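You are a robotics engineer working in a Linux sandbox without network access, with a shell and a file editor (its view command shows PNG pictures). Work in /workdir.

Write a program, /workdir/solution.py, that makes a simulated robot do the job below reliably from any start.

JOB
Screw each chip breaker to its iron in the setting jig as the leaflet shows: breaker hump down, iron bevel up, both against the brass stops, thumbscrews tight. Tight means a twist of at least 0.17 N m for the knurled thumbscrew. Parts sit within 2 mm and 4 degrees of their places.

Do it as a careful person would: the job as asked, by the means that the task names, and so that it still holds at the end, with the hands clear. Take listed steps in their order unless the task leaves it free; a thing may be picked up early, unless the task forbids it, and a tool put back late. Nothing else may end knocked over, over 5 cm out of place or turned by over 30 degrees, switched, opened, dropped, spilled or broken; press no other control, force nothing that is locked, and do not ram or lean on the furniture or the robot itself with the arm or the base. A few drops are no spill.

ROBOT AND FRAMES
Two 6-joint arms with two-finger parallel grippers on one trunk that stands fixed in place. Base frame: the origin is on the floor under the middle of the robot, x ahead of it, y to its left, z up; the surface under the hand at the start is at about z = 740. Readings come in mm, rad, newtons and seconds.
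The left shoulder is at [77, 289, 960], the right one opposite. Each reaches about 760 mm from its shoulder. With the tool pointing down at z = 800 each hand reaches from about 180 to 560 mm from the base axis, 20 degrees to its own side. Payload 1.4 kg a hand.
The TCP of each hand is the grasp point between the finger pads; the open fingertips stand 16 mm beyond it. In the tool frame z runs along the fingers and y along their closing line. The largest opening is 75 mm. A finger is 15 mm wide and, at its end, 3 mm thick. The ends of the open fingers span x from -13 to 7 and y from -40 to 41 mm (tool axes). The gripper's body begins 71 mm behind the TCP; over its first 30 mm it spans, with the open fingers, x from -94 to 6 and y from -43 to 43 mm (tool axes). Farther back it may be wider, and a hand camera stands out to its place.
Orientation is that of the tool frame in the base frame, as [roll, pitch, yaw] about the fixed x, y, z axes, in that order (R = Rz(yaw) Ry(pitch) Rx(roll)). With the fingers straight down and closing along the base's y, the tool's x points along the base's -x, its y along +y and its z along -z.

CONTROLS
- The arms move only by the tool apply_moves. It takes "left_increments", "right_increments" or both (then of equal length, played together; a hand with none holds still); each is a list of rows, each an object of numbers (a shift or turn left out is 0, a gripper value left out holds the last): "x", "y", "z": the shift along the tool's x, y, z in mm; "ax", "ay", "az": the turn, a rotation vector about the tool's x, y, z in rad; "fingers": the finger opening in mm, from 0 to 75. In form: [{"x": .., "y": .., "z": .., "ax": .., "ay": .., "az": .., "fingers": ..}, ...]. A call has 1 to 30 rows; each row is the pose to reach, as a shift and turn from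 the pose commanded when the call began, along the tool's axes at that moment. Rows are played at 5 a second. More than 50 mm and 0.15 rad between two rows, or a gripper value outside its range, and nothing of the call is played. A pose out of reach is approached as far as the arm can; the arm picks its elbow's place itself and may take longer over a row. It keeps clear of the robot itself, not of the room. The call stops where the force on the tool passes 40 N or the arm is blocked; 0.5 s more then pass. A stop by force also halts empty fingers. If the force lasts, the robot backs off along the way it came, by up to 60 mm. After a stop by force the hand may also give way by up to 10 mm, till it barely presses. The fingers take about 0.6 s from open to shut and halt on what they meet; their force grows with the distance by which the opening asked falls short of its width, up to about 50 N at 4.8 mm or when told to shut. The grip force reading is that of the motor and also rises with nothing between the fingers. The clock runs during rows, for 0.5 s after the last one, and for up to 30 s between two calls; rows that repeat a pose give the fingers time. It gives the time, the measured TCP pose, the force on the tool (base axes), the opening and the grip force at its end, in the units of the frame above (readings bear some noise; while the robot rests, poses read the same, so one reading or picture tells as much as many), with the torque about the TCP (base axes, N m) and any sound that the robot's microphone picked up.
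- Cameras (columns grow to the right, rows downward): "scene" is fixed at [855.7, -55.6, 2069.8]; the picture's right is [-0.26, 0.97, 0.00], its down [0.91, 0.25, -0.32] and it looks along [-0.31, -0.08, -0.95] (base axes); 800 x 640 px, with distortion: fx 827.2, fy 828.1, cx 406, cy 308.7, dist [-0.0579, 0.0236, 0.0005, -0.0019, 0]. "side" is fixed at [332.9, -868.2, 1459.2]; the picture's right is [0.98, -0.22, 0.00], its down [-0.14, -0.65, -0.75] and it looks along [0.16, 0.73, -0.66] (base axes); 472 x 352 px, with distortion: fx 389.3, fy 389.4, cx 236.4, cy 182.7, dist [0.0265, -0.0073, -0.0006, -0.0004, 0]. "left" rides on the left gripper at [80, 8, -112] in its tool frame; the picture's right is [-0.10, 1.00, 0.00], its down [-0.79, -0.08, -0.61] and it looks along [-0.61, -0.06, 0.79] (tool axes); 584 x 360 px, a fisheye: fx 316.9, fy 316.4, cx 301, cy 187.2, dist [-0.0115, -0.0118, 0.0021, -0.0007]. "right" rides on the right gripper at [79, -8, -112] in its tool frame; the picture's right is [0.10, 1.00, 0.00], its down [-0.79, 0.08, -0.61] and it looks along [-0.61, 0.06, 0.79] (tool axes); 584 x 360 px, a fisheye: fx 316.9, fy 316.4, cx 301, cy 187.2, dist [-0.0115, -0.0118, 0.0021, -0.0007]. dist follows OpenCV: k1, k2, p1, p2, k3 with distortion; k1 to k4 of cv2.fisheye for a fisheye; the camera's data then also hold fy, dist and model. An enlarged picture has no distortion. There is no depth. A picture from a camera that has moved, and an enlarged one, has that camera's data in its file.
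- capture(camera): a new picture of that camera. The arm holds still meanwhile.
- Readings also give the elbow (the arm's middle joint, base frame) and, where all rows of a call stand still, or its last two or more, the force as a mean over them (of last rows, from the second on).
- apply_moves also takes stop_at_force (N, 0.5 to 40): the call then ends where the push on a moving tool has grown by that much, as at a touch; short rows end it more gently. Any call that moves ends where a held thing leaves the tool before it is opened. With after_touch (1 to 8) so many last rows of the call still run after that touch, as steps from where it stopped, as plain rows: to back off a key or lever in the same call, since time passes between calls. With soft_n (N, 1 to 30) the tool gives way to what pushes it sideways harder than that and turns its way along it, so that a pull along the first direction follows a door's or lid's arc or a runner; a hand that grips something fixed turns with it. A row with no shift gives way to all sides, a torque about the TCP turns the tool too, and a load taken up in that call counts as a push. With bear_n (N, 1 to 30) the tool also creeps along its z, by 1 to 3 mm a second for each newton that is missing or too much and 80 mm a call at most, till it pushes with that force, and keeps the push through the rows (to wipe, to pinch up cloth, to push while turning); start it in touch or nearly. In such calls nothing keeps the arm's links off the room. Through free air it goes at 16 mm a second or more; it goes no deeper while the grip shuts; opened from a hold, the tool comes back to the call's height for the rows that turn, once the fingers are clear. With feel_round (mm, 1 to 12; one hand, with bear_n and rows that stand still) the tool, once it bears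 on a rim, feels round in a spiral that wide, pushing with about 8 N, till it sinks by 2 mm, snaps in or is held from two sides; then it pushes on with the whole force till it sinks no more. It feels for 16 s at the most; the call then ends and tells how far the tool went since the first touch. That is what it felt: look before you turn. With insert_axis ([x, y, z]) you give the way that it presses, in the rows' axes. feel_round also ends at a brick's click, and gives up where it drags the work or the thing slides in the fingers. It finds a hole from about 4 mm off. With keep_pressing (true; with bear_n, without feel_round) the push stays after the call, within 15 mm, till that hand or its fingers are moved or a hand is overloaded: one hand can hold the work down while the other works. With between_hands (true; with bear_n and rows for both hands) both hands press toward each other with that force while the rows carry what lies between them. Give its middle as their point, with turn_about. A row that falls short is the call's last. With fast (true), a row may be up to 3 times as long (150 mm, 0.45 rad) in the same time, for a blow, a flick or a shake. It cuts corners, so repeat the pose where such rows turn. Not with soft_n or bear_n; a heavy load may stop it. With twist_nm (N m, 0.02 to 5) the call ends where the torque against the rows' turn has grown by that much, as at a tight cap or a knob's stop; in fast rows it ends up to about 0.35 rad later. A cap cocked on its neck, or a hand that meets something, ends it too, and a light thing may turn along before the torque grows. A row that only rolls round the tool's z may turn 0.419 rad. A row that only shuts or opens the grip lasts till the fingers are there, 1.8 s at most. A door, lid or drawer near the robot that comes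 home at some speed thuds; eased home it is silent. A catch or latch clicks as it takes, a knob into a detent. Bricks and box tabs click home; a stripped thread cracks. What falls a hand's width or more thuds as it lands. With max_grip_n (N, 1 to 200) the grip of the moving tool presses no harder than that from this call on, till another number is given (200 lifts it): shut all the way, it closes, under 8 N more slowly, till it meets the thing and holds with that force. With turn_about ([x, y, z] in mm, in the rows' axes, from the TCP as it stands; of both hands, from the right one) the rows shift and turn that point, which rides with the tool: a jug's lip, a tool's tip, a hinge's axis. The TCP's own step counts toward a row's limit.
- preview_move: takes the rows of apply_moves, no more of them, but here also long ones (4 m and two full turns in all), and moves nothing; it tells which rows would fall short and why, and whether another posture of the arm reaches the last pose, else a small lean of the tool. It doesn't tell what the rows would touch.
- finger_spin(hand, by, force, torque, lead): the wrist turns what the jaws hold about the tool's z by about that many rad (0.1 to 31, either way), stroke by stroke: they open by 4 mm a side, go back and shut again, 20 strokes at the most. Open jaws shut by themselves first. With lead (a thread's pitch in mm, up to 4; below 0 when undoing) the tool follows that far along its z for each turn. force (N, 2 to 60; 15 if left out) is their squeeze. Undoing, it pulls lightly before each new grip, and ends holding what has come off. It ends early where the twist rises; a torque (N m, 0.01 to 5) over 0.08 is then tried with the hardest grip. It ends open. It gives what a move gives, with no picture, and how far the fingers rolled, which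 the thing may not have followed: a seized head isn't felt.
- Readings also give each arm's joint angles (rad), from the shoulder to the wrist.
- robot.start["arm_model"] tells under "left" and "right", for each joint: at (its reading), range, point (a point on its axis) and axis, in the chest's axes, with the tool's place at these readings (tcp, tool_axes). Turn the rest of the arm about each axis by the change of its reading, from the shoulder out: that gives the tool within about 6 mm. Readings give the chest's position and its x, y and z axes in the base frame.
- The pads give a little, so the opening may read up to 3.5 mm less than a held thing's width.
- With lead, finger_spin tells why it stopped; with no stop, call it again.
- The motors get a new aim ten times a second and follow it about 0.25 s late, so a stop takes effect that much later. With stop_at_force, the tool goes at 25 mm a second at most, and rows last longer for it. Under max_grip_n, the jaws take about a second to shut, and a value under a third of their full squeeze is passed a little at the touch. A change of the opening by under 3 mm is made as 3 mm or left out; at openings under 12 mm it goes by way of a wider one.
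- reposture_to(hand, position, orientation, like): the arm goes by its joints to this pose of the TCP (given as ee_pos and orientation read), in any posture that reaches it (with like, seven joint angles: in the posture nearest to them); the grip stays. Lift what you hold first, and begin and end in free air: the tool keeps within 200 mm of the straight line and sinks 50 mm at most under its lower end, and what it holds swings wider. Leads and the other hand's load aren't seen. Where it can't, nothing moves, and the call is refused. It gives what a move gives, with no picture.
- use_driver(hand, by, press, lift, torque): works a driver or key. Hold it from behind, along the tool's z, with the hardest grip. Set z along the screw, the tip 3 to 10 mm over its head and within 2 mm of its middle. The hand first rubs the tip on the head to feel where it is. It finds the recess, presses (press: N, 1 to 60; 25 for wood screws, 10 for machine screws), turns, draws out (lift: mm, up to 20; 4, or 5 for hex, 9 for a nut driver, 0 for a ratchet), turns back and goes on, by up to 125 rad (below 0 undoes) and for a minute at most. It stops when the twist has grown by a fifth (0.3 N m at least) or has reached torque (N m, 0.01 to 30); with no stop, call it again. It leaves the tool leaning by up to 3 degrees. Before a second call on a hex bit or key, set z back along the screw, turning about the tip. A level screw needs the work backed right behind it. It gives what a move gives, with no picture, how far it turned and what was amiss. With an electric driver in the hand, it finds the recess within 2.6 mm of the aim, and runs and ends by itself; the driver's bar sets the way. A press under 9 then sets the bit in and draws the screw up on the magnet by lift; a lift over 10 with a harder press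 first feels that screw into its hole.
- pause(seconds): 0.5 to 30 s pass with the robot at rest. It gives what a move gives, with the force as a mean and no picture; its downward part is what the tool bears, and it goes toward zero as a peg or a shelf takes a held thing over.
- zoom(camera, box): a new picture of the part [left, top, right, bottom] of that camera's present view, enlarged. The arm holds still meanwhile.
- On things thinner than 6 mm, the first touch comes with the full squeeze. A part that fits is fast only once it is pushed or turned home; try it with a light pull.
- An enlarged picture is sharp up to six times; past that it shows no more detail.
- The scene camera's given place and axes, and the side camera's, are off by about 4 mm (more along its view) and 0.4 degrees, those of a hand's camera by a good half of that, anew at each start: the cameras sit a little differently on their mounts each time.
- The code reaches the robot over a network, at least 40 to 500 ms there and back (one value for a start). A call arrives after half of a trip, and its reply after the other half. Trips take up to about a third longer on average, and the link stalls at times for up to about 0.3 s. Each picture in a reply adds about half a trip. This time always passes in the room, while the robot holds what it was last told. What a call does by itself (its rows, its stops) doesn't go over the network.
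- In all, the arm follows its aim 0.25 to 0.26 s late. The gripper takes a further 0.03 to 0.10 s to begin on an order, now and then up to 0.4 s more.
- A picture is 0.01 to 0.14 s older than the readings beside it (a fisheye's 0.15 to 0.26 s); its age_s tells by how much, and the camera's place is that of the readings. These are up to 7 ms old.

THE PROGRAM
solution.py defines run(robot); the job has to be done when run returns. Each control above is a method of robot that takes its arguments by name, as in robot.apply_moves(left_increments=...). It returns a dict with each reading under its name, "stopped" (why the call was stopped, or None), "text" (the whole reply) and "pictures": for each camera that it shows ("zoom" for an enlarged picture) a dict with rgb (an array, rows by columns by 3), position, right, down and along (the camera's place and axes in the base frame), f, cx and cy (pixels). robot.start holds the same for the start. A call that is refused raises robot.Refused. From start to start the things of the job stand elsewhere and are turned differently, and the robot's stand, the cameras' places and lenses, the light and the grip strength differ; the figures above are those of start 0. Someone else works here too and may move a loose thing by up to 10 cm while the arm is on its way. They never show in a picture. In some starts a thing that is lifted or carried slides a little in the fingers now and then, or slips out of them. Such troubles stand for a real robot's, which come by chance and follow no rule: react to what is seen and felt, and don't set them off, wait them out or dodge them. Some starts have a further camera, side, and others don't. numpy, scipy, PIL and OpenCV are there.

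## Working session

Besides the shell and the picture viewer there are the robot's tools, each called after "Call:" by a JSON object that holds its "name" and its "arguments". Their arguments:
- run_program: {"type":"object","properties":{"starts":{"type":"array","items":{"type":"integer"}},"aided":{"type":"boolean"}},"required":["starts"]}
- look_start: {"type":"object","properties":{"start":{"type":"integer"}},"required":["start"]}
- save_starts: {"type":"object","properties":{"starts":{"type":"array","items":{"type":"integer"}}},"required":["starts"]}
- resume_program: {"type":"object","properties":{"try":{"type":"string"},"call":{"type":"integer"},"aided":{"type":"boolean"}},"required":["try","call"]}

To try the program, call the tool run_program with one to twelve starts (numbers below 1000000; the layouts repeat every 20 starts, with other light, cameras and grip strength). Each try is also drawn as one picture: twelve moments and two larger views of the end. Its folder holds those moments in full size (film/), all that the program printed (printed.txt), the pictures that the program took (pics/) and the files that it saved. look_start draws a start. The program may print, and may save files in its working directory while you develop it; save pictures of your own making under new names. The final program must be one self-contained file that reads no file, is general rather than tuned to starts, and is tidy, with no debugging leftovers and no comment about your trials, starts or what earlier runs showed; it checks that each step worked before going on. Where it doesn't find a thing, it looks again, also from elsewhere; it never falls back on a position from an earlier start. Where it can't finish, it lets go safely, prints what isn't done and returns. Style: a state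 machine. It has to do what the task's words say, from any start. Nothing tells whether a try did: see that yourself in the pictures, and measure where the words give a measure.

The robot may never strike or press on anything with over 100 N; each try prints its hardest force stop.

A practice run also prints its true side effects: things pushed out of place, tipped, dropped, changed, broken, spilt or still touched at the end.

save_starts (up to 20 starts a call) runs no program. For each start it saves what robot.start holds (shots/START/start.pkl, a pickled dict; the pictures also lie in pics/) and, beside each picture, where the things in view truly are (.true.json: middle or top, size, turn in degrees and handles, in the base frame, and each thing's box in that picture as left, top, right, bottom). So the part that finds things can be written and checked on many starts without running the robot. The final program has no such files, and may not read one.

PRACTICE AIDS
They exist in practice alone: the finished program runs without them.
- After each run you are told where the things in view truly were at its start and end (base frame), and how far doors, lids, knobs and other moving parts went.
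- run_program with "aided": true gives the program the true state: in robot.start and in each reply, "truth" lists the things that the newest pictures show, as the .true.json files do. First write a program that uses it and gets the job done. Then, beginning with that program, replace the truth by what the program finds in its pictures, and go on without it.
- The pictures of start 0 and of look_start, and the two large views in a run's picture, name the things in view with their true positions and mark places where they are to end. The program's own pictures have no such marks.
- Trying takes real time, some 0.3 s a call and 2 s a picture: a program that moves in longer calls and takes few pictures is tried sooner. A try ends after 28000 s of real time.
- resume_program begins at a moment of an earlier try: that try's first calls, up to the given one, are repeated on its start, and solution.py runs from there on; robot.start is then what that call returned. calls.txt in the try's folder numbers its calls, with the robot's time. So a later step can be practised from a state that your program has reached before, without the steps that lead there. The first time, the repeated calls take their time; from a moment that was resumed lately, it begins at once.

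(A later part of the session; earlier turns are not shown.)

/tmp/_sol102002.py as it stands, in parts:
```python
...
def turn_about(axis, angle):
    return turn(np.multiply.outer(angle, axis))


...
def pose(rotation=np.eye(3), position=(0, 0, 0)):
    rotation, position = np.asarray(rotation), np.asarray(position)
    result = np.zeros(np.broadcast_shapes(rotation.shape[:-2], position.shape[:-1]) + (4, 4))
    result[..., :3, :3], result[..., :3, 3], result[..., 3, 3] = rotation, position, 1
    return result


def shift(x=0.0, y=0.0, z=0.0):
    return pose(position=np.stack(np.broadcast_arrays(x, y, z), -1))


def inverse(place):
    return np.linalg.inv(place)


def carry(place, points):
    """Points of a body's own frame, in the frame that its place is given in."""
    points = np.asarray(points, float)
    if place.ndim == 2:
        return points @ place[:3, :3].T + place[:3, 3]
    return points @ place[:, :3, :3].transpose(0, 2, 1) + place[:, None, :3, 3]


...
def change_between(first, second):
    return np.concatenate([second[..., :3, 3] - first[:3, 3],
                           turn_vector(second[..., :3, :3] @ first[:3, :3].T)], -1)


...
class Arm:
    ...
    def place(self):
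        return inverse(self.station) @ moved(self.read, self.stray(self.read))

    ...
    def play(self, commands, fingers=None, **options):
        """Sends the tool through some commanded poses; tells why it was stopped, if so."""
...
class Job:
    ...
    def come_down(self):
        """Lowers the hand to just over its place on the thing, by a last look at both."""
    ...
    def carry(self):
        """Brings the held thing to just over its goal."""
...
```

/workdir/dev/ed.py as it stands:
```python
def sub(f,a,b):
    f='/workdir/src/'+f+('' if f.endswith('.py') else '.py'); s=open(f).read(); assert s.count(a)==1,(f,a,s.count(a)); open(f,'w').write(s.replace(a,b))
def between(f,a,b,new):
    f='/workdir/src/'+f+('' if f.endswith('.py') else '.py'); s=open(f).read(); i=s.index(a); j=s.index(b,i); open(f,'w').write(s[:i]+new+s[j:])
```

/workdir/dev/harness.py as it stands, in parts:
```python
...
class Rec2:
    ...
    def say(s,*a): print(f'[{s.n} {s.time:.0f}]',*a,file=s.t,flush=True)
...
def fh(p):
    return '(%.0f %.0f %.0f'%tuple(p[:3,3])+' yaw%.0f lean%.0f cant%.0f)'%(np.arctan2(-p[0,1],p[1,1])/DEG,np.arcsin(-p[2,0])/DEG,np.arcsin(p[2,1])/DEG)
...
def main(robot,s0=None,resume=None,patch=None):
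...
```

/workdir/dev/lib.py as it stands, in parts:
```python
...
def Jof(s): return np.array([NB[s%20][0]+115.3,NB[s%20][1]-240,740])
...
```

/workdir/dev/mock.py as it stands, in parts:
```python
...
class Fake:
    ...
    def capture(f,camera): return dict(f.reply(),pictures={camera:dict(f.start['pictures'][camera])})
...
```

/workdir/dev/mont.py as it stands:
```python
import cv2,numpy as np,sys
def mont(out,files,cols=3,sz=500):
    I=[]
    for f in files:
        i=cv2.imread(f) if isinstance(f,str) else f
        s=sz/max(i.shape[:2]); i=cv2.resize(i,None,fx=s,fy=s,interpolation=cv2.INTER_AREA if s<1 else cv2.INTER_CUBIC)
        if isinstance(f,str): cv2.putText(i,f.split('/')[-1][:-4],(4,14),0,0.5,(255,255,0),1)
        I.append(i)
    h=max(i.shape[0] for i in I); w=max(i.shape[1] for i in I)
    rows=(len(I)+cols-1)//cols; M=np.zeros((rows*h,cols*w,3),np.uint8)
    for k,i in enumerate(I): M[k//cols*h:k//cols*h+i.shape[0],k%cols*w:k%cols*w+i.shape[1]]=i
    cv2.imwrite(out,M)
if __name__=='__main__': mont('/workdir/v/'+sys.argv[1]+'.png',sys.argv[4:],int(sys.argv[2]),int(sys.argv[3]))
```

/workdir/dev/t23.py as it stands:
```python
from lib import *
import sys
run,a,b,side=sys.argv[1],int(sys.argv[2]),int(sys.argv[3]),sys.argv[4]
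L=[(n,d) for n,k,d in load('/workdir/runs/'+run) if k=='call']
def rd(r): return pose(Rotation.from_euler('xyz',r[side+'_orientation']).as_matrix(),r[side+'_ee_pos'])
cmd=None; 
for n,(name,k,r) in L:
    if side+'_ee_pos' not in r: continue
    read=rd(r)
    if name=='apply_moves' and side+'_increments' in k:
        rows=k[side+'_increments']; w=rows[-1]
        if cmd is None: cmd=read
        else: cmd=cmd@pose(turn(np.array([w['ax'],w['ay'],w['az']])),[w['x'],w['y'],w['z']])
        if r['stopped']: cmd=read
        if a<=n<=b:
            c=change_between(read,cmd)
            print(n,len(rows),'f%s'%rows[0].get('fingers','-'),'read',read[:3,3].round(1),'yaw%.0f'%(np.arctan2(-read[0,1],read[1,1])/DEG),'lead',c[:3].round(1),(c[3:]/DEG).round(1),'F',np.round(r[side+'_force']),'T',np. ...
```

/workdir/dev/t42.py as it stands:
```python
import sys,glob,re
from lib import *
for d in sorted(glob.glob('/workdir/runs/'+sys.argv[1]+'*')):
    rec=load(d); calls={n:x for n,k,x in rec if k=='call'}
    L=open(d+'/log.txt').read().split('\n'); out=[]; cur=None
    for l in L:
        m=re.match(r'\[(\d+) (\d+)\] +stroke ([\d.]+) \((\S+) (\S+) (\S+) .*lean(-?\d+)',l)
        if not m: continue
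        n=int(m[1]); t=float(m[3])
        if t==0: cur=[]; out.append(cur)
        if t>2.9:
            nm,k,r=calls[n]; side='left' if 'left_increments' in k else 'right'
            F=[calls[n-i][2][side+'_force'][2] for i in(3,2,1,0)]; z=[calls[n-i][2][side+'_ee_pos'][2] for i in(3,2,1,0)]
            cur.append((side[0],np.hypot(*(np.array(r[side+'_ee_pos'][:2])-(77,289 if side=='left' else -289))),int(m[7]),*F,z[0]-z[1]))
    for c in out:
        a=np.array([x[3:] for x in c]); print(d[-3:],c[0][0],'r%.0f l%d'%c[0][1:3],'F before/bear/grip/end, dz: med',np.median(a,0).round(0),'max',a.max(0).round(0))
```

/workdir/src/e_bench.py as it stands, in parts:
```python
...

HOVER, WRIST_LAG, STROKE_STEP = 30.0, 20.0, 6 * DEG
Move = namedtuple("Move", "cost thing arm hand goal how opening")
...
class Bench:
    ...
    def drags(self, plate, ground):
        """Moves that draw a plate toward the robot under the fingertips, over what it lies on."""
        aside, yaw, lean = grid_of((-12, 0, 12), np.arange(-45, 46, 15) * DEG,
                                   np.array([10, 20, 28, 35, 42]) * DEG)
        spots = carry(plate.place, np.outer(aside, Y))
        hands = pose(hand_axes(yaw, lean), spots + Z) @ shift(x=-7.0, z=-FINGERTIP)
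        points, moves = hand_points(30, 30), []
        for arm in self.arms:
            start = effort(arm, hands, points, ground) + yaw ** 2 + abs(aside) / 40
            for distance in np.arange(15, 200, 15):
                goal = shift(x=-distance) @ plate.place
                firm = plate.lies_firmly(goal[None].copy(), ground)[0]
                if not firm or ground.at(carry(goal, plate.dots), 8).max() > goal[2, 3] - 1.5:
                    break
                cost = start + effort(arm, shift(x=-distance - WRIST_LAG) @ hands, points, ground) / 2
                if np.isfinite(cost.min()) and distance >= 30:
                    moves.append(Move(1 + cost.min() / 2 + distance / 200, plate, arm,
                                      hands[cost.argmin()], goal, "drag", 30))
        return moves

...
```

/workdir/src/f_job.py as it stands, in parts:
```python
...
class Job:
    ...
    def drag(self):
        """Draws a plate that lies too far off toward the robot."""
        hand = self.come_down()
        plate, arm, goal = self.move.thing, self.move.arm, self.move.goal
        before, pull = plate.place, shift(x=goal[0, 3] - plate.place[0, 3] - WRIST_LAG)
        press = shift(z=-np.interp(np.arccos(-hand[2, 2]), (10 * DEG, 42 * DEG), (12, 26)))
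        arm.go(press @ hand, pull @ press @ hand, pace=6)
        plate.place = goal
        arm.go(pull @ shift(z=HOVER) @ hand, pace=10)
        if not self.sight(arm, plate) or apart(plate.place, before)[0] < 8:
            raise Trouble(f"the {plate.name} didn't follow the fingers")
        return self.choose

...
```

```bash
cd /workdir/dev; python3 t23.py 044_start144 119 128 left; python3 t23.py 044_start144 70 78 left;  W=190 ./lg 044_start144 117 128 xxx; grep -h "DRAG medium B" ../runs/0{37,44}*/log.txt | cut -c1-70; ls ../runs/044_start144/im | head -30 | tr '\n' ' '
```

```text
121 2 f- read [644.4  58.1 793.7] yaw-15 lead [-4.3 -1.6 -2.6] [ 0.1  0.2 -0.4] F [-4.  2.  1.] T [-0.04 -0.04  0.01] 
122 2 f- read [642.5  58.3 791.4] yaw-15 lead [-3.2 -1.5 -0.5] [-0.1 -0.2 -0.4] F [ 2. -1.  1.] T [-0.01  0.04  0.03] 
123 2 f- read [641.   58.9 791.3] yaw-15 lead [-1.4 -1.8  0.8] [-0.2 -0.4 -0.3] F [ 4. -2. -1.] T [0.   0.05 0.03] 
124 30 f- read [591.   55.5 765.1] yaw-14 lead [-16.4   0.8 -11. ] [ 0.9  3.4 -0.9] F [ 6. -0.  1.] T [-0.03 -0.01  0.03] 
125 30 f- read [471.1  53.8 764.2] yaw-14 lead [-15.2   2.4 -10.3] [ 1.   3.5 -1.1] F [ 4. -1.  0.] T [-0.01 -0.05  0.01] 
126 8 f- read [453.1  62.4 805.5] yaw-15 lead [-2.2 -2.2  0.8] [-0.   0.3 -0.5] F [-0. -0. -1.] T [-0.01  0.   -0.01] 
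70 30 f- read [502.7  49.6 774.6] yaw1 lead [-33.2   6.1 -18.2] [ 1.4  8.  -1.2] F [ 4. -1.  9.] T [ 0.18 -0.09 -0.08] 
71 5 f- read [491.5  49.4 774.9] yaw1 lead [-33.    6.4 -18.6] [ 1.4  7.9 -1.3] F [ 5. -1.  8.] T [ 0.22 -0.15 -0.03] 
72 9 f- read [456.7  61.3 805.2] yaw-0 lead [-1.9 -1.9  0.5] [-0.3  0.1 -0.4] F [-0.  0. -2.] T [-0.01 -0.03 -0.01] 
75 7 f- read [458.5  62.8 911.5] yaw0 lead [-3.5 -2.1  0.6] [-0.3  0.1 -0.5] F [-0.  0. -2.] T [ 0.02 -0.03  0.02] 
76 20 f60.0 read [ 239.5  469.  1000.7] yaw45 lead [-0.8  0.1 -0.4] [-0.1  0.  -0.5] F [-2. -2. -1.] T [-0.01  0.    0.02] 
[117 195]   learn l ok 133 0.90 [ 0.2 -0.3 -0.2] [-0.1  0.1  0. ] (-30 239 66 yaw-15 lean42 cant-0)
[117 195]   sighting medium B near (-26.5 239.9 18.9 y90.1 t0.0@-104) r0.98 true(-25 240 16 y90 t0 top18)
[117 195] DRAG medium B l c3.0 (-32 241 36 yaw-15 lean42 cant0) -> (-191.0 239.5 19.0 y90.1 t0.0@130) drag
[120 198]   learn l ok 156 0.90 [-0.3 -0.4  0.3] [ 0.   0.1 -0.1] (-33 240 51 yaw-15 lean42 cant-0)
[120 198]   sighting medium B near (-26.6 240.1 18.9 y90.2 t0.0@-94) r0.98 true(-25 240 16 y90 t0 top18)
[128 218]   learn l ok 561 0.96 [-0.8 -1.3 -0.5] [-0.  -0.2 -0.2] (-222 245 63 yaw-16 lean40 cant0)
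[128 218]   sighting medium B near (-189.1 240.6 19.0 y90.3 t0.0@126) r0.01 true(-12 235 16 y89 t0 top18)
[128 218]   sighting medium B any False r0.00 
[128 218] TROUBLE drag the medium chip breaker didn't follow the fingers
[128 218] PRINT drag: the medium chip breaker didn't follow the fingers
[128 218] RECOVER
[101 163] DRAG medium B l c1.8 (-25 240 37 yaw-0 lean20 cant0) -> (-16
[108 179] DRAG medium B l c2.2 (-28 240 37 yaw0 lean28 cant0) -> (-205
[103 162] DRAG medium B l c3.0 (-28 240 37 yaw0 lean28 cant0) -> (-220
[95 172] DRAG medium B l c2.0 (-25 240 37 yaw0 lean20 cant0) -> (-85.8
[116 193] DRAG medium B l c2.6 (-28 240 37 yaw0 lean28 cant0) -> (-220
[136 238] DRAG medium B l c6.6 (-40 240 37 yaw0 lean28 cant0) -> (-130
[102 160] DRAG medium B l c2.2 (-28 240 37 yaw-0 lean28 cant0) -> (-22
[103 175] DRAG medium B l c3.0 (-28 240 37 yaw-0 lean28 cant0) -> (-22
[104 168] DRAG medium B l c2.2 (-25 240 37 yaw-0 lean20 cant0) -> (-22
[117 195] DRAG medium B l c3.0 (-32 241 36 yaw-15 lean42 cant0) -> (-1
[137 240] DRAG medium B l c3.3 (-31 237 36 yaw-15 lean42 cant0) -> (-1
[158 287] DRAG medium B l c3.8 (-18 234 36 yaw-15 lean42 cant0) -> (-1
[98 186] DRAG medium B l c2.0 (-25 240 37 yaw-0 lean20 cant0) -> (-85.
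[100 160] DRAG medium B l c2.1 (-34 240 37 yaw0 lean10 cant0) -> (-190
[99 159] DRAG medium B l c2.2 (-30 240 37 yaw0 lean35 cant0) -> (-175.
[105 187] DRAG medium B l c1.9 (-25 240 37 yaw-0 lean20 cant0) -> (-16
[123 212] DRAG medium B l c2.6 (-28 240 37 yaw0 lean28 cant0) -> (-220
[99 157] DRAG medium B l c2.3 (-25 240 37 yaw0 lean20 cant0) -> (-220.
002.png 003.png 004.png 005.png 006.png 007.png 008.png 011.png 014.png 017.png 022.png 025.png 028.png 032.png 035.png 044.png 049.png 052.png 060.png 066.png 069.png 074.png 080.png 083.png 093.png 098.png 104.png 111.png 117.png 120.png 
```

```bash
cd /workdir; python3 -c "
import cv2,numpy as np
a=[cv2.imread('runs/044_start144/im/%03d.png'%n) for n in (120,69,128,140)]
cv2.imwrite('v/s.png',np.vstack([np.hstack(a[:2]),np.hstack(a[2:])]))"; grep -n "STATION = " -A32 src/a_geometry.py | cut -c1-150; W=190 dev/lg 044_start149 96 113
```

```text
271:STATION = station_body()
272-STATION_RELIEF = station_relief()
273-STATION_EDGES = STATION.edge_points(2.5)
274-LEAFLET = Body([prism([(25, 0), (260, 0), (260, 270), (120, 270)], 1, -340, 260)])
275-
276-
277-# ----------------------------------------------------------------------------------- hand
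278-
279-FINGERTIP = 16.0
280-FINGER_OUTLINE = np.array([(7, 22, -58), (7, 16, -40), (7, 8, -20), (7, 4.5, 0), (7, 3, 16),
281-                           (-5, 3, 16), (-20, 4.5, 0), (-38, 8, -20), (-60, 16, -42),
282-                           (-103, 22, -57)])
283-INNER_EDGE = np.array([(-49.9, 2.2, -34.2), (-7.7, -0.2, 13.4), (5.3, 0.4, 18.0)])
284-OUTER_EDGE = np.array([(6.4, 3.2, 14.0), (6.5, 7.6, -10.8), (6.3, 23.7, -49.1), (3.9, 25.3, -65.6)])
285-HAND_CORNERS = np.array([*product((6, -48, -100), (-55, 0, 55), (-60, -90)),
286-                         *product((78, 104), (-20, 20), (-112, -138)),
287-                         *product((-90, 0), (-45, 45), (-150, -200)), (30, 0, -120), (55, 0, -120)])
288-LINE_OF_SIGHT = np.outer((0.4, 0.55, 0.7, 0.85), (79, 0, -112))
289-OPEN_HAND = np.array([*HAND_CORNERS, *LINE_OF_SIGHT, *product((7,), (-35, 35), (16, -10, -35)),
290-                      (-35, -35, -20), (-35, 35, -20)])
291-DECK = Body([box(-400, 161, -430, 430, 0, 860)])
292-
293-
294-def deck_room(places):
295-    """How far the hand and its camera's line of sight stay off the robot's own deck (base frame)."""
296-    return DECK.room(carry(places, OPEN_HAND)).min(-1) - 6
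297-
298-
299-def hand_points(narrow, wide):
300-    """Points on the gripper and its camera, in tool axes, for all openings between two."""
301-    outline = np.concatenate([np.linspace(a, b, 4, endpoint=False)
302-                              for a, b in zip(FINGER_OUTLINE[:-1], FINGER_OUTLINE[1:])])
303-    layers = [outline * (1, 0, 1) + narrow / 2 * Y, outline + wide / 2 * Y]
[100 160]   sighting medium B near (-26.2 240.0 19.0 y90.1 t0.0@-157) r0.94 true(-25 240 16 y90 t0 top18)
[100 160] DRAG medium B l c2.1 (-34 240 37 yaw0 lean10 cant0) -> (-190.7 239.6 19.0 y90.0 t0.0@117) drag
[103 163]   sighting medium B near (-26.2 240.0 19.0 y90.1 t0.0@-173) r0.95 true(-25 240 16 y90 t0 top18)
[111 183]   sighting medium B near (-190.7 240.8 19.0 y90.1 t0.0@-83) r0.00 true(-147 233 16 y91 t0 top18)
[111 183]   sighting medium B any False r0.00 
[111 183] TROUBLE drag the medium chip breaker didn't follow the fingers
[111 183] PRINT drag: the medium chip breaker didn't follow the fingers
[111 183] RECOVER
[113 186] SEARCH
```

View /workdir/v/s.png

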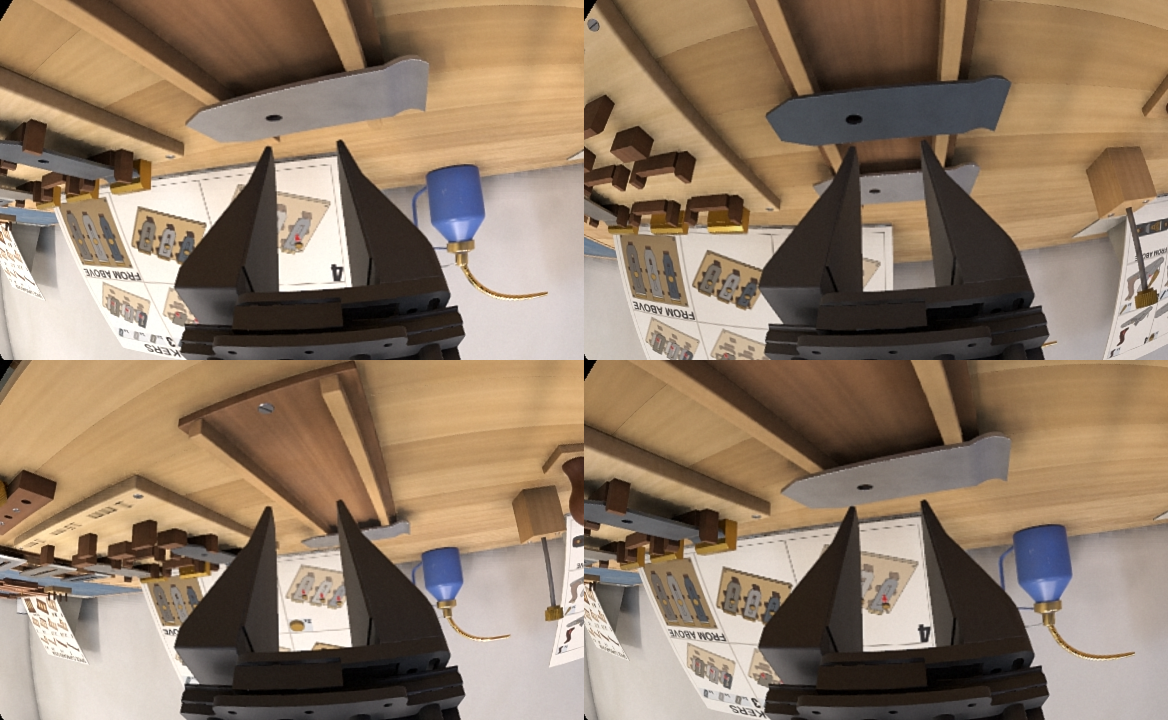

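```bash
cd /workdir; sed -n 205,272p src/a_geometry.py; ls runs/044_start144/film; cat dev/x1.py 2>/dev/null | head -40
```

```text
        """The greatest height within reach of each point; with a reach below 0, the least."""
        if reach not in self.widened:
            disc = cv2.getStructuringElement(cv2.MORPH_ELLIPSE, (2 * abs(reach) + 1,) * 2)
            self.widened[reach] = (cv2.dilate if reach > 0 else cv2.erode)(self.heights, disc)
        return self.widened[reach][self.cells(points)]

    def with_points(self, points):
        heights = self.heights.copy()
        np.maximum.at(heights, self.cells(points), points[:, 2])
        return Relief(heights)


# -------------------------------------------------------------------------------- station

Bay = namedtuple("Bay", "name y width iron_length setback tail_post")
BAYS = (Bay("narrow", 80.0, 41.0, 160.0, 1.0, -159.6),
        Bay("medium", 0.0, 51.0, 172.0, 1.5, -171.3),
        Bay("wide", -88.0, 57.0, 182.0, 2.0, -180.9))
JIG_TOP, BAR_TOP, POST_TOP, RAIL_TOP, HOLDER_TOP = 11.9, 23.5, 34.1, 16.0, 13.75
HOLDER_HOLES = np.array([(-270.3, y, 7.4) for y in (47.0, -5.0, -57.0)])
TABLE_EDGE_X, NEIGHBOURS_Y, NEIGHBOURS_TOP = -348, 410, 140


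def bay_prisms(bay):
    y, half, tail = bay.y, bay.width / 2, bay.tail_post
    prisms = []
    for bar, post in ((-26.15, -20.2), (-98.2, -94.2)):
        prisms.append(box(bar - 3.9, bar + 3.9, y - half, y + half, JIG_TOP, BAR_TOP, DARK))
        for side in (1, -1):
            outline = ((0.55, JIG_TOP), (7.9, JIG_TOP), (7.9, POST_TOP), (3.45, POST_TOP),
                       (0.55, 27.3))
            prisms.append(prism([(y + side * (half + out), z) for out, z in outline], 0,
                                post - 5.9, post + 5.9, DARK))
    prisms.append(box(-136.1, -118.9, y - half + 8.1, y + half - 8.1, JIG_TOP, 26.1, DARK))
    prisms.append(prism([(tail, JIG_TOP), (tail - 9.8, JIG_TOP), (tail - 9.8, POST_TOP),
                         (tail - 2.9, POST_TOP), (tail, 30.4)], 1, y - 11.9, y + 11.9, DARK))
    prisms.append(box(0, 12.5, y - half, y + half, JIG_TOP, 26.5, BRASS))
    prisms.append(prism([(bay.setback - 1, 26.5), (12.5, 26.5), (12.5, POST_TOP),
                         (bay.setback + 3.1, POST_TOP)], 1, y - half, y + half, BRASS))
    return prisms


def station_body():
    prisms = [box(-219.6, 22.2, -139.5, 129.3, 0, JIG_TOP, PALE),
              box(-286.2, -254.3, -80.0, 69.9, 0, HOLDER_TOP, DARK)]
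    for bay in BAYS:
        prisms += bay_prisms(bay)
    for low, high, rails in ((193.1, 281.8, (205.0, 269.9)), (-326.8, -202.8, (-314.7, -214.9))):
        prisms.append(box(-250.2, 18.3, low, high, 0, 6.5, DARK))
        for y in rails:
            prisms.append(box(-249.9, 19.2, y - 3.75, y + 3.75, 6.5, RAIL_TOP - 0.1, DARK))
            prisms.append(box(-249.9, 19.2, y - 3.75, y + 3.75, RAIL_TOP - 0.1, RAIL_TOP, RAIL))
    return Body(prisms)


def station_relief():
    heights = np.zeros(Relief.SIZE, np.float32)
    heights[:, NEIGHBOURS_Y - Relief.CORNER[1]:] = NEIGHBOURS_TOP
    for each in sorted(STATION.prisms, key=lambda each: each.corners[:, 2].max()):
        outline = np.int32(np.round(each.corners[:, :2] - Relief.CORNER))[:, ::-1].copy()
        cv2.fillConvexPoly(heights, cv2.convexHull(outline), each.corners[:, 2].max())
    for row, column in np.round(HOLDER_HOLES[:, :2] - Relief.CORNER).astype(int).tolist():
        cv2.circle(heights, (column, row), 4, HOLDER_HOLES[0, 2], -1)
    return Relief(heights)


STATION = station_body()
STATION_RELIEF = station_relief()
00_0s.png
01_46s.png
02_95s.png
03_159s.png
04_260s.png
05_330s.png
06_506s.png
07_624s.png
08_768s.png
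09_915s.png
10_1133s.png
11_1317s.png
from harness import *
import lib
S0=137
def patch(job,R):
    B=job.bench; old=Job.turn_screw; J0=Jof(S0); st=dict(y=None,sum=66/360)
    def tru():
        s=job.screw; c=[x for x in R.truth if 'screw' in x['name']]
        x=min(c,key=lambda x:np.linalg.norm(x['centre']-J0-s.place[:3,3]))
        if st['y'] is not None: st['sum']+=((st['y']-x['yaw']+180)%360-180)/360
        st['y']=x['yaw']; 
        return '%.3f t%s z%s'%(st['sum'],x['tilt'],x['centre'][2])
    st['sum']=0.
    def stroke(self,y0,deg,mode,bear,tag):
        screw,arm=self.screw,self.stroke.arm
        _,_,lean,depth,yaws=self.stroke
        c=B.hole(screw.bay)[:3,3]-3*Z+(2.5*Z if mode==2 else 0)
        hands=turning(c,y0-np.linspace(0,deg,int(abs(deg)/6)+1)*DEG,lean,depth)
        now=np.arctan2(-arm.place[0,1],arm.place[1,1])
        self.swing(np.r_[turning(c+2*Z,np.linspace(now,y0,int(abs(now-y0)/DEG/6)+2),lean,depth),hands[:1]])
        arm.settle(hands[0],within=1.0,tries=3)
        if mode==1: arm.bear(bear)
        arm.grip(0,200); f0=arm.force[2]
        if mode!=1: arm.bear(bear)
        f1=arm.force[2]; tru(); a=st['sum']; h0=arm.place[2,3]
        path=arm.as_read(hands); lead=change_between(path[0],arm.command)
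        arm.play(list(moved(arm.eased(path,GENTLE_BEND),lead))); t=tru()
        R.say('X',tag,'g',mode,'bear',bear,'from %.3f to'%a,t,'adv %.0f of %.0f'%((st['sum']-a)*360,deg),'Tz %.2f'%arm.torque[2],'Fz %.0f %.0f %.0f'%(f0,f1,arm.force[2]),'hz %.1f %.1f'%(h0,arm.place[2,3]))
        arm.bear(-bear); arm.grip(screw.opening)
    def turn_screw(self):
        screw,arm=self.screw,self.stroke.arm
        if screw.turns<2.85: tru(); return old(self)
        tru(); yaws=self.stroke.yaws
        way=1
        for rep in range(14):
          B.look(arm)
          for mode,bear in ((1,7),(2,19),(1,19),(0,19),(0,27),(1,12)):
            if st['sum']>3.44: way=-1
            if st['sum']<3.27: way=1
            stroke(self,yaws[2] if way>0 else yaws[8],36*way,mode,bear,'fwd' if way>0 else 'bck')
        return None
```

```bash
cd /workdir/dev; cat > x1.py <<'E'
from harness import *
import lib
S0=144
def patch(job,R):
    B=job.bench; J0=Jof(S0)
    def drag(self):
        hand=self.come_down(); arm=self.move.arm
        for d in (0,4,8,12,16,20,26):
            arm.go(shift(z=-d)@hand,pace=6)
            R.capture(camera='left')
            x=[x for x in R.truth if x['name']=='medium chip breaker'][0]
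            tip=carry(arm.place,np.array([7,0,16.]))
            R.say('X',d,fh(arm.place),'tip',tip.round(1),'lead',change_between(arm.read,arm.command)[:3].round(0),'F',arm.force.round(0),'true',np.round(x['centre']-J0),x['tilt'])
        return None
    Job.drag=drag
def go(robot): main(robot,S0,('044_start144',111),patch)
E
cat > ../solution.py <<'E'
import sys; sys.path.insert(0,'/workdir/dev')
from x1 import go
def run(robot): go(robot)
E
```

```text
(no output)
```

Call:
{"name": "resume_program", "arguments": {"try": "044_start144", "call": 111, "aided": true}}

```text
start 144: the program ran to its end; ended at 210 s after 24 calls; force stops 0; side effects: cb breaker1 is still touched; picture: runs/045_start144/film.png
truly, at the start (base frame, mm): narrow chip breaker middle [560.0, 60.0, 756.0], turned -90.0 degrees; narrow plane iron middle [650.0, -450.0, 757.0], turned -90.0 degrees; medium chip breaker middle [650.0, 60.0, 756.0], turned -90.0 degrees; medium plane iron middle [472.0, -454.0, 757.0], turned -90.0 degrees; wide chip breaker middle [470.0, 60.0, 756.0], turned -90.0 degrees; wide plane iron middle [560.0, -450.0, 757.0], turned -90.0 degrees; knurled thumbscrew middle [381.0, -144.0, 748.0], turned -125.0 degrees; knurled thumbscrew middle [367.0, -233.0, 749.0], turned 56.0 degrees; knurled thumbscrew middle [383.0, -362.0, 749.0], turned 35.0 degrees; steel knob ring middle [435.0, 460.0, 744.0], turned -90.0 degrees; plane frog middle [445.0, 332.0, 752.0], turned -90.0 degrees; plane handle middle [560.0, 356.0, 805.0], turned -90.0 degrees; plane knob middle [560.0, 270.0, 774.0], turned -90.0 degrees; grey plane body middle [560.0, 590.0, 776.0], turned -90.0 degrees; knurled handle bolt middle [660.0, 265.0, 812.0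], turned -90.0 degrees
truly, at the end (base frame, mm): narrow chip breaker middle [616.0, -100.0, 764.0], turned -180.0 degrees; narrow plane iron middle [650.0, -450.0, 757.0], turned -90.0 degrees; medium chip breaker middle [668.0, 54.0, 756.0], turned -90.0 degrees; medium plane iron middle [472.0, -454.0, 757.0], turned -90.0 degrees; wide chip breaker middle [615.0, -268.0, 764.0], turned -180.0 degrees; wide plane iron middle [560.0, -450.0, 757.0], turned -90.0 degrees; knurled thumbscrew middle [381.0, -144.0, 748.0], turned -125.0 degrees; knurled thumbscrew middle [367.0, -233.0, 749.0], turned 56.0 degrees; knurled thumbscrew middle [383.0, -362.0, 749.0], turned 35.0 degrees; knurled handle bolt middle [660.0, 265.0, 812.0], turned -90.0 degrees; plane knob middle [560.0, 270.0, 774.0], turned -90.0 degrees; chip breaker leaflet middle [853.0, -172.0, 873.0], turned -97.0 degrees; plane handle middle [560.0, 356.0, 805.0], turned -90.0 degrees; oil can middle [945.0, 200.0, 833.0], turned -70.0 degrees; plane frog middle [445.0, 332.0, 752.0], turned -90.0 degrees
troubles 0 moves 4 seated 2 tight 0 t 210
```

```bash
cd /workdir/dev; grep " X " ../runs/045_start144/log.txt; python3 t23.py 044_start149 101 111 left; python3 t23.py 044_start150 102 112 left
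```

```text
[123 200] X 0 (-32 242 36 yaw-15 lean42 cant-0) tip [-26.3 241.   19.2] lead [-0. -0. -1.] F [-1.  1.  1.] true [-25. 240.  16.] 0
[125 201] X 4 (-30 240 35 yaw-15 lean43 cant-0) tip [-24.7 238.8  18.3] lead [-2.  1. -3.] F [ 1. -1.  3.] true [-24. 240.  16.] 0
[127 202] X 8 (-28 240 34 yaw-15 lean43 cant0) tip [-22.9 238.4  17.8] lead [-6.  2. -8.] F [-6.  3.  5.] true [-22. 239.  16.] 0
[129 204] X 12 (-27 240 33 yaw-15 lean43 cant0) tip [-21.8 238.6  16.9] lead [ -9.   3. -11.] F [-6.  2.  6.] true [-21. 239.  16.] 0
[131 206] X 16 (-24 240 33 yaw-15 lean43 cant-0) tip [-18.6 238.4  16.6] lead [-12.   5. -15.] F [ 2. -2.  7.] true [-17. 238.  16.] 0
[133 207] X 20 (-21 239 32 yaw-15 lean43 cant0) tip [-15.7 237.7  15.6] lead [-15.   6. -18.] F [-10.   4.  10.] true [-12. 236.  16.] 0
[135 210] X 26 (-17 238 31 yaw-15 lean45 cant0) tip [-11.3 236.2  14.6] lead [-19.   7. -23.] F [-3.  1. 14.] true [ -7. 234.  16.] 0
101 4 f- read [492.4 158.2 789.6] yaw3 lead [-2.2 -0.9 -2.9] [ 0.4  0.1 -0.3] F [ 1. -0.  0.] T [-0.01  0.04  0.01] 
104 2 f- read [492.3 158.2 789.5] yaw3 lead [-2.6 -1.3 -2.6] [ 0.3  0.2 -0.3] F [ 1. -1.  1.] T [-0.01  0.01  0.01] 
105 2 f- read [490.6 158.2 788.5] yaw3 lead [-1.5 -1.7 -1.4] [ 0.2  0.1 -0.3] F [ 3. -1. -1.] T [-0.02  0.04 -0.01] 
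106 2 f- read [493.  157.3 791.1] yaw3 lead [-3.4 -1.1 -3.2] [ 0.2  0.3 -0.2] F [-4.  2.  0.] T [ 0.02 -0.04  0.  ] 
107 30 f- read [436.1 153.  772.8] yaw3 lead [-36.3   4.7 -11.1] [ 0.7  8.1 -0.1] F [ 5.  0. 14.] T [ 0.12 -0.09 -0.05] 
108 24 f- read [347.6 151.  772.2] yaw3 lead [-43.9   7.9  -9.2] [0.8 9.9 0.2] F [ 6.  0. 14.] T [ 0.31 -0.2  -0.12] 
109 10 f- read [304.2 162.9 806.4] yaw4 lead [-2.4  0.3 -1.3] [ 0.2  0.4 -0.2] F [-2.  1. -1.] T [ 0.01 -0.03  0.05] 
103 2 f- read [596.3  59.5 789.8] yaw1 lead [-1.8 -0.2 -2.1] [ 0.3 -0.2 -0.1] F [-0.  0. -0.] T [ 0.01 -0.01 -0.01] 
104 2 f- read [595.7  60.4 789.5] yaw1 lead [-1.  -0.5 -1.1] [ 0.2 -0.4 -0.1] F [ 3. -1. -0.] T [-0.01 -0.04  0.04] 
105 2 f- read [596.3  60.2 791.2] yaw1 lead [-1.1 -0.2 -2. ] [ 0.3 -0.1 -0.2] F [-3.  1. -1.] T [ 0.02 -0.02  0.  ] 
106 30 f- read [549.5  53.4 772.8] yaw2 lead [-27.5   6.2 -21.1] [ 1.8  6.7 -1. ] F [ 4. -1.  8.] T [ 0.22 -0.05 -0.01] 
107 24 f- read [456.2  49.8 772.8] yaw2 lead [-29.6   8.7 -20.9] [ 2.1  7.4 -1.5] F [ 5. -0.  6.] T [ 0.17 -0.1  -0.06] 
108 9 f- read [423.7  61.8 806.4] yaw0 lead [-2.   0.2 -3.2] [ 0.3  0.1 -0.2] F [ 2. -1. -1.] T [-0.02 -0.02  0.02] 
111 7 f- read [423.2  62.  908.2] yaw0 lead [-1.6 -0.5 -0.8] [ 0.1 -0.1 -0. ] F [-2.  2. -1.] T [-0.02 -0.07 -0.03] 
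112 20 f60.0 read [ 239.7  471.2 1002.1] yaw45 lead [ 0.7 -1.3 -0.8] [ 0.3 -0.1 -0.1] F [-2. -3. -2.] T [ 0.04 -0.02  0.04] 
```

```bash
cd /workdir/dev; cat > x1.py <<'E'
from harness import *
import lib
S0=144
def patch(job,R):
    B=job.bench; J0=Jof(S0)
    def drag(self):
        hand=self.come_down(); arm=self.move.arm
        def rep(tag):
            R.capture(camera='left')
            x=[x for x in R.truth if x['name']=='medium chip breaker'][0]
            tip=carry(arm.place,np.array([7,0,16.]))
            R.say('X',tag,fh(arm.place),'tip',tip.round(1),'lead',change_between(arm.read,arm.command)[:3].round(0),'F',arm.force.round(0),'true',np.round(x['centre']-J0),x['tilt'])
        arm.go(shift(z=-26)@hand,pace=6); rep('press')
        for d in range(12):
            arm.play([shift(x=-3)@arm.command,shift(x=-6)@arm.command]); rep(6*d+6)
        return None
    Job.drag=drag
def go(robot): main(robot,S0,('044_start144',111),patch)
E
```

```text
(no output)
```

Call:
{"name": "resume_program", "arguments": {"try": "044_start144", "call": 111, "aided": true}}

```text
start 144: the program ran to its end; ended at 216 s after 38 calls; force stops 0; side effects: none; picture: runs/046_start144/film.png
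truly, at the start (base frame, mm): narrow chip breaker middle [560.0, 60.0, 756.0], turned -90.0 degrees; narrow plane iron middle [650.0, -450.0, 757.0], turned -90.0 degrees; medium chip breaker middle [650.0, 60.0, 756.0], turned -90.0 degrees; medium plane iron middle [472.0, -454.0, 757.0], turned -90.0 degrees; wide chip breaker middle [470.0, 60.0, 756.0], turned -90.0 degrees; wide plane iron middle [560.0, -450.0, 757.0], turned -90.0 degrees; knurled thumbscrew middle [381.0, -144.0, 748.0], turned -125.0 degrees; knurled thumbscrew middle [367.0, -233.0, 749.0], turned 56.0 degrees; knurled thumbscrew middle [383.0, -362.0, 749.0], turned 35.0 degrees; steel knob ring middle [435.0, 460.0, 744.0], turned -90.0 degrees; plane frog middle [445.0, 332.0, 752.0], turned -90.0 degrees; plane handle middle [560.0, 356.0, 805.0], turned -90.0 degrees; plane knob middle [560.0, 270.0, 774.0], turned -90.0 degrees; grey plane body middle [560.0, 590.0, 776.0], turned -90.0 degrees; knurled handle bolt middle [660.0, 265.0, 812.0], turned -90.0 degrees
truly, at the end (base frame, mm): narrow chip breaker middle [616.0, -100.0, 764.0], turned -180.0 degrees; narrow plane iron middle [650.0, -450.0, 757.0], turned -90.0 degrees; medium chip breaker middle [661.0, 57.0, 756.0], turned -91.0 degrees; medium plane iron middle [472.0, -454.0, 757.0], turned -90.0 degrees; wide chip breaker middle [615.0, -268.0, 764.0], turned -180.0 degrees; wide plane iron middle [560.0, -450.0, 757.0], turned -90.0 degrees; knurled thumbscrew middle [381.0, -144.0, 748.0], turned -125.0 degrees; knurled thumbscrew middle [367.0, -233.0, 749.0], turned 56.0 degrees; knurled thumbscrew middle [383.0, -362.0, 749.0], turned 35.0 degrees; plane knob middle [560.0, 270.0, 774.0], turned -90.0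 degrees; knurled handle bolt middle [660.0, 265.0, 812.0], turned -90.0 degrees; plane handle middle [560.0, 356.0, 805.0], turned -90.0 degrees; plane frog middle [445.0, 332.0, 752.0], turned -90.0 degrees; chip breaker leaflet middle [853.0, -172.0, 873.0], turned -97.0 degrees; oil can middle [945.0, 200.0, 833.0], turned -70.0 degrees; steel knob ring middle [435.0, 460.0, 744.0], turned -90.0 degrees
troubles 0 moves 4 seated 2 tight 0 t 216
```

```bash
cd /workdir/dev; grep " X " ../runs/046_start144/log.txt | cut -c10-
```

```text
 X press (-14 237 32 yaw-15 lean47 cant-0) tip [ -7.7 234.8  15.9] lead [-17.   5. -20.] F [0. 0. 7.] true [-14. 237.  16.] 0
 X 6 (-18 236 32 yaw-15 lean48 cant-0) tip [-10.7 234.1  16.5] lead [-20.   6. -21.] F [ 5. -1.  5.] true [-14. 237.  16.] 0
 X 12 (-23 235 32 yaw-15 lean48 cant-0) tip [-16.  233.4  16.3] lead [-20.   7. -21.] F [ 4. -1.  6.] true [-14. 237.  16.] 0
 X 18 (-29 235 32 yaw-15 lean48 cant-0) tip [-21.7 233.6  16.4] lead [-20.   7. -21.] F [ 4. -2.  6.] true [-14. 237.  16.] 0
 X 24 (-35 235 32 yaw-15 lean48 cant-0) tip [-27.6 233.2  16.4] lead [-21.   7. -21.] F [ 3. -1.  6.] true [-14. 237.  16.] 0
 X 30 (-41 235 33 yaw-15 lean48 cant-0) tip [-33.8 233.4  16.8] lead [-20.   7. -21.] F [ 5. -2.  6.] true [-14. 237.  16.] 0
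 X 36 (-46 235 32 yaw-15 lean48 cant-0) tip [-39.4 233.3  16.6] lead [-21.   7. -21.] F [ 3. -1.  6.] true [-14. 237.  16.] 0
 X 42 (-52 235 32 yaw-15 lean49 cant0) tip [-45.2 233.6  16.1] lead [-21.   7. -20.] F [ 4. -1.  7.] true [-14. 237.  16.] 0
 X 48 (-66 239 22 yaw-14 lean46 cant0) tip [-59.4 237.3   6. ] lead [-13.   4. -10.] F [ 5. -2.  2.] true [-14. 237.  16.] 0
 X 54 (-71 239 22 yaw-14 lean46 cant0) tip [-64.6 237.7   6.2] lead [-14.   3. -10.] F [ 6. -2.  0.] true [-14. 237.  16.] 0
 X 60 (-76 239 22 yaw-14 lean46 cant0) tip [-70.  237.2   5.9] lead [-15.   4. -10.] F [ 6. -1.  1.] true [-14. 237.  16.] 0
 X 66 (-83 239 22 yaw-14 lean46 cant0) tip [-76.5 237.9   6. ] lead [-14.   3. -10.] F [ 5. -2.  1.] true [-14. 237.  16.] 0
 X 72 (-88 240 22 yaw-14 lean46 cant0) tip [-81.9 237.9   5.9] lead [-15.   3. -10.] F [ 5. -1.  0.] true [-14. 237.  16.] 0
```

```bash
cd /workdir/dev; cat > e1.py <<'E'
from ed import *
sub('f_job','''        """Draws a plate that lies too far off toward the robot."""
''','''        """Draws a plate that lies too far off toward the robot, allowing for the give of the wrist."""
''')
sub('f_job','''        before, pull = plate.place, shift(x=goal[0, 3] - plate.place[0, 3] - WRIST_LAG)
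        press = shift(z=-np.interp(np.arccos(-hand[2, 2]), (10 * DEG, 42 * DEG), (12, 26)))
        arm.go(press @ hand, pull @ press @ hand, pace=6)
''','''        before, pull = plate.place, shift(x=goal[0, 3] - plate.place[0, 3])
        pressed, knuckle = shift(z=-10) @ hand, pose(position=WRIST_IN_TOOL - WRIST_LINK * Z)
        bent = pressed @ knuckle @ pose(turn_about(Y, WRIST_GIVE)) @ inverse(knuckle)
        arm.go(pressed, bent, pull @ bent, pace=6)
''')
sub('e_bench','HOVER, WRIST_LAG, STROKE_STEP = 30.0, 20.0, 6 * DEG','HOVER, WRIST_GIVE, STROKE_STEP = 30.0, 7 * DEG, 6 * DEG')
sub('e_bench','shift(x=-distance - WRIST_LAG) @ hands','shift(x=-distance - 10) @ hands')
E
python3 e1.py; cat > x1.py <<'E'
from harness import *
import lib
S0=144
def patch(job,R):
    B=job.bench; J0=Jof(S0); old=Job.drag
    def drag(self):
        old(self); return None
    Job.drag=drag
def go(robot): main(robot,S0,('044_start144',111),patch)
E
sed -i 's/F=\[calls\[n-i\]\[2\]\[side+._force.\]\[2\] for i in(3,2,1,0)\]; z=.*/ns=[m for m in range(n-6,n+1) if side+"_force" in calls[m][2]][-4:]; F=[calls[m][2][side+"_force"][2] for m in ns]; z=[calls[m][2][side+"_ee_pos"][2] for m in ns]/' t42.py; python3 t42.py 044
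```

```text
141 r r513 l20 F before/bear/grip/end, dz: med [ 1. 16. 15. 13.  4.] max [ 2. 17. 16. 16.  5.]
141 r r485 l12 F before/bear/grip/end, dz: med [ 1. 17. 17. 16.  4.] max [ 2. 18. 18. 17.  5.]
141 l r553 l34 F before/bear/grip/end, dz: med [ 0. 13. 14. 11.  5.] max [ 1. 15. 14. 14.  5.]
142 r r473 l12 F before/bear/grip/end, dz: med [ 0. 17. 18. 17.  4.] max [ 2. 19. 19. 20.  5.]
142 r r440 l12 F before/bear/grip/end, dz: med [ 1. 21. 21. 20.  4.] max [ 2. 22. 22. 22.  5.]
142 r r514 l12 F before/bear/grip/end, dz: med [ 0. 14. 14. 15.  4.] max [ 1. 15. 15. 17.  5.]
144 r r520 l20 F before/bear/grip/end, dz: med [ 0. 16. 15. 14.  5.] max [ 2. 17. 16. 15.  6.]
144 r r552 l39 F before/bear/grip/end, dz: med [ 1. 14. 14. 11.  5.] max [ 2. 16. 16. 15.  6.]
145 r r438 l12 F before/bear/grip/end, dz: med [ 0. 19. 20. 20.  4.] max [ 1. 20. 21. 22.  4.]
145 r r404 l12 F before/bear/grip/end, dz: med [ 1. 22. 22. 22.  4.] max [ 1. 24. 24. 25.  5.]
145 r r373 l11 F before/bear/grip/end, dz: med [ 0. 25. 25. 24.  4.] max [ 2. 27. 26. 25.  5.]
147 l r509 l20 F before/bear/grip/end, dz: med [ 0. 17. 17. 15.  5.] max [ 1. 19. 17. 16.  5.]
147 r r522 l20 F before/bear/grip/end, dz: med [ 0. 15. 15. 14.  4.] max [ 1. 17. 16. 16.  5.]
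147 l r543 l28 F before/bear/grip/end, dz: med [ 0. 16. 15. 13.  5.] max [ 0. 18. 17. 16.  6.]
148 r r443 l12 F before/bear/grip/end, dz: med [ 0. 18. 18. 17.  4.] max [13. 29. 28. 30.  6.]
148 r r377 l12 F before/bear/grip/end, dz: med [ 1. 25. 26. 25.  4.] max [25. 26. 26. 27.  6.]
148 r r398 l11 F before/bear/grip/end, dz: med [ 1. 22. 22. 22.  4.] max [ 1. 24. 23. 24.  5.]
149 r r470 l12 F before/bear/grip/end, dz: med [ 0. 16. 16. 16.  4.] max [ 1. 17. 18. 18.  5.]
149 r r425 l12 F before/bear/grip/end, dz: med [ 0. 20. 19. 19.  4.] max [ 1. 21. 21. 20.  4.]
149 r r390 l12 F before/bear/grip/end, dz: med [ 1. 24. 23. 23.  4.] max [ 1. 24. 25. 25.  5.]
150 r r483 l12 F before/bear/grip/end, dz: med [ 1. 17. 18. 15.  5.] max [20. 30. 32. 29.  8.]
150 r r471 l12 F before/bear/grip/end, dz: med [ 0. 16. 17. 16.  4.] max [ 1. 19. 19. 17.  5.]
150 r r508 l20 F before/bear/grip/end, dz: med [ 0. 17. 15. 14.  5.] max [ 7. 23. 23. 25.  5.]
151 r r485 l20 F before/bear/grip/end, dz: med [ 0. 18. 17. 17.  5.] max [ 1. 20. 18. 18.  6.]
151 r r452 l12 F before/bear/grip/end, dz: med [ 0. 18. 18. 18.  4.] max [ 2. 20. 20. 20.  6.]
151 r r428 l12 F before/bear/grip/end, dz: med [ 0. 20. 21. 21.  4.] max [ 1. 22. 22. 22.  5.]
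152 l r552 l34 F before/bear/grip/end, dz: med [ 0. 15. 15. 13.  4.] max [ 2. 17. 17. 15.  5.]
152 r r488 l12 F before/bear/grip/end, dz: med [-0. 16. 16. 16.  5.] max [ 0. 17. 17. 18.  6.]
152 r r517 l21 F before/bear/grip/end, dz: med [ 0. 16. 15. 14.  5.] max [ 1. 18. 16. 16.  6.]
153 l r488 l13 F before/bear/grip/end, dz: med [ 1. 16. 16. 15.  5.] max [ 2. 17. 17. 17.  6.]
153 r r454 l12 F before/bear/grip/end, dz: med [ 0. 18. 17. 17.  3.] max [ 1. 19. 18. 19.  5.]
153 r r492 l20 F before/bear/grip/end, dz: med [ 0. 17. 17. 16.  4.] max [ 2. 20. 18. 18.  5.]
159 r r471 l12 F before/bear/grip/end, dz: med [-0. 17. 17. 16.  4.] max [ 0. 19. 17. 18.  5.]
159 r r438 l12 F before/bear/grip/end, dz: med [ 0. 19. 19. 19.  4.] max [ 1. 21. 20. 21.  5.]
159 r r510 l20 F before/bear/grip/end, dz: med [ 0. 16. 15. 14.  5.] max [ 1. 19. 18. 16.  5.]
```

Call:
{"name": "resume_program", "arguments": {"try": "044_start144", "call": 111, "aided": true}}

```text
start 144: the program ran to its end; ended at 217 s after 17 calls; force stops 0; side effects: none; picture: runs/047_start144/film.png
truly, at the start (base frame, mm): narrow chip breaker middle [560.0, 60.0, 756.0], turned -90.0 degrees; narrow plane iron middle [650.0, -450.0, 757.0], turned -90.0 degrees; medium chip breaker middle [650.0, 60.0, 756.0], turned -90.0 degrees; medium plane iron middle [472.0, -454.0, 757.0], turned -90.0 degrees; wide chip breaker middle [470.0, 60.0, 756.0], turned -90.0 degrees; wide plane iron middle [560.0, -450.0, 757.0], turned -90.0 degrees; knurled thumbscrew middle [381.0, -144.0, 748.0], turned -125.0 degrees; knurled thumbscrew middle [367.0, -233.0, 749.0], turned 56.0 degrees; knurled thumbscrew middle [383.0, -362.0, 749.0], turned 35.0 degrees; steel knob ring middle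 [435.0, 460.0, 744.0], turned -90.0 degrees; plane frog middle [445.0, 332.0, 752.0], turned -90.0 degrees; plane handle middle [560.0, 356.0, 805.0], turned -90.0 degrees; plane knob middle [560.0, 270.0, 774.0], turned -90.0 degrees; grey plane body middle [560.0, 590.0, 776.0], turned -90.0 degrees; knurled handle bolt middle [660.0, 265.0, 812.0], turned -90.0 degrees
truly, at the end (base frame, mm): narrow chip breaker middle [616.0, -100.0, 764.0], turned -180.0 degrees; narrow plane iron middle [650.0, -450.0, 757.0], turned -90.0 degrees; medium chip breaker middle [510.0, 58.0, 756.0], turned -89.0 degrees; medium plane iron middle [472.0, -454.0, 757.0], turned -90.0 degrees; wide chip breaker middle [615.0, -268.0, 764.0], turned -180.0 degrees; wide plane iron middle [560.0, -450.0, 757.0], turned -90.0 degrees; knurled thumbscrew middle [381.0, -144.0, 748.0], turned -125.0 degrees; knurled thumbscrew middle [367.0, -233.0, 749.0], turned 56.0 degrees; knurled thumbscrew middle [383.0, -362.0, 749.0], turned 35.0 degrees; plane knob middle [560.0, 270.0, 774.0], turned -90.0 degrees; knurled handle bolt middle [660.0, 265.0, 812.0], turned -90.0 degrees; plane frog middle [445.0, 332.0, 752.0], turned -90.0 degrees; plane handle middle [560.0, 356.0, 805.0], turned -90.0 degrees; steel knob ring middle [435.0, 460.0, 744.0], turned -90.0 degrees; chip breaker leaflet middle [853.0, -172.0, 873.0], turned -97.0 degrees
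troubles 0 moves 4 seated 2 tight 0 t 217
```

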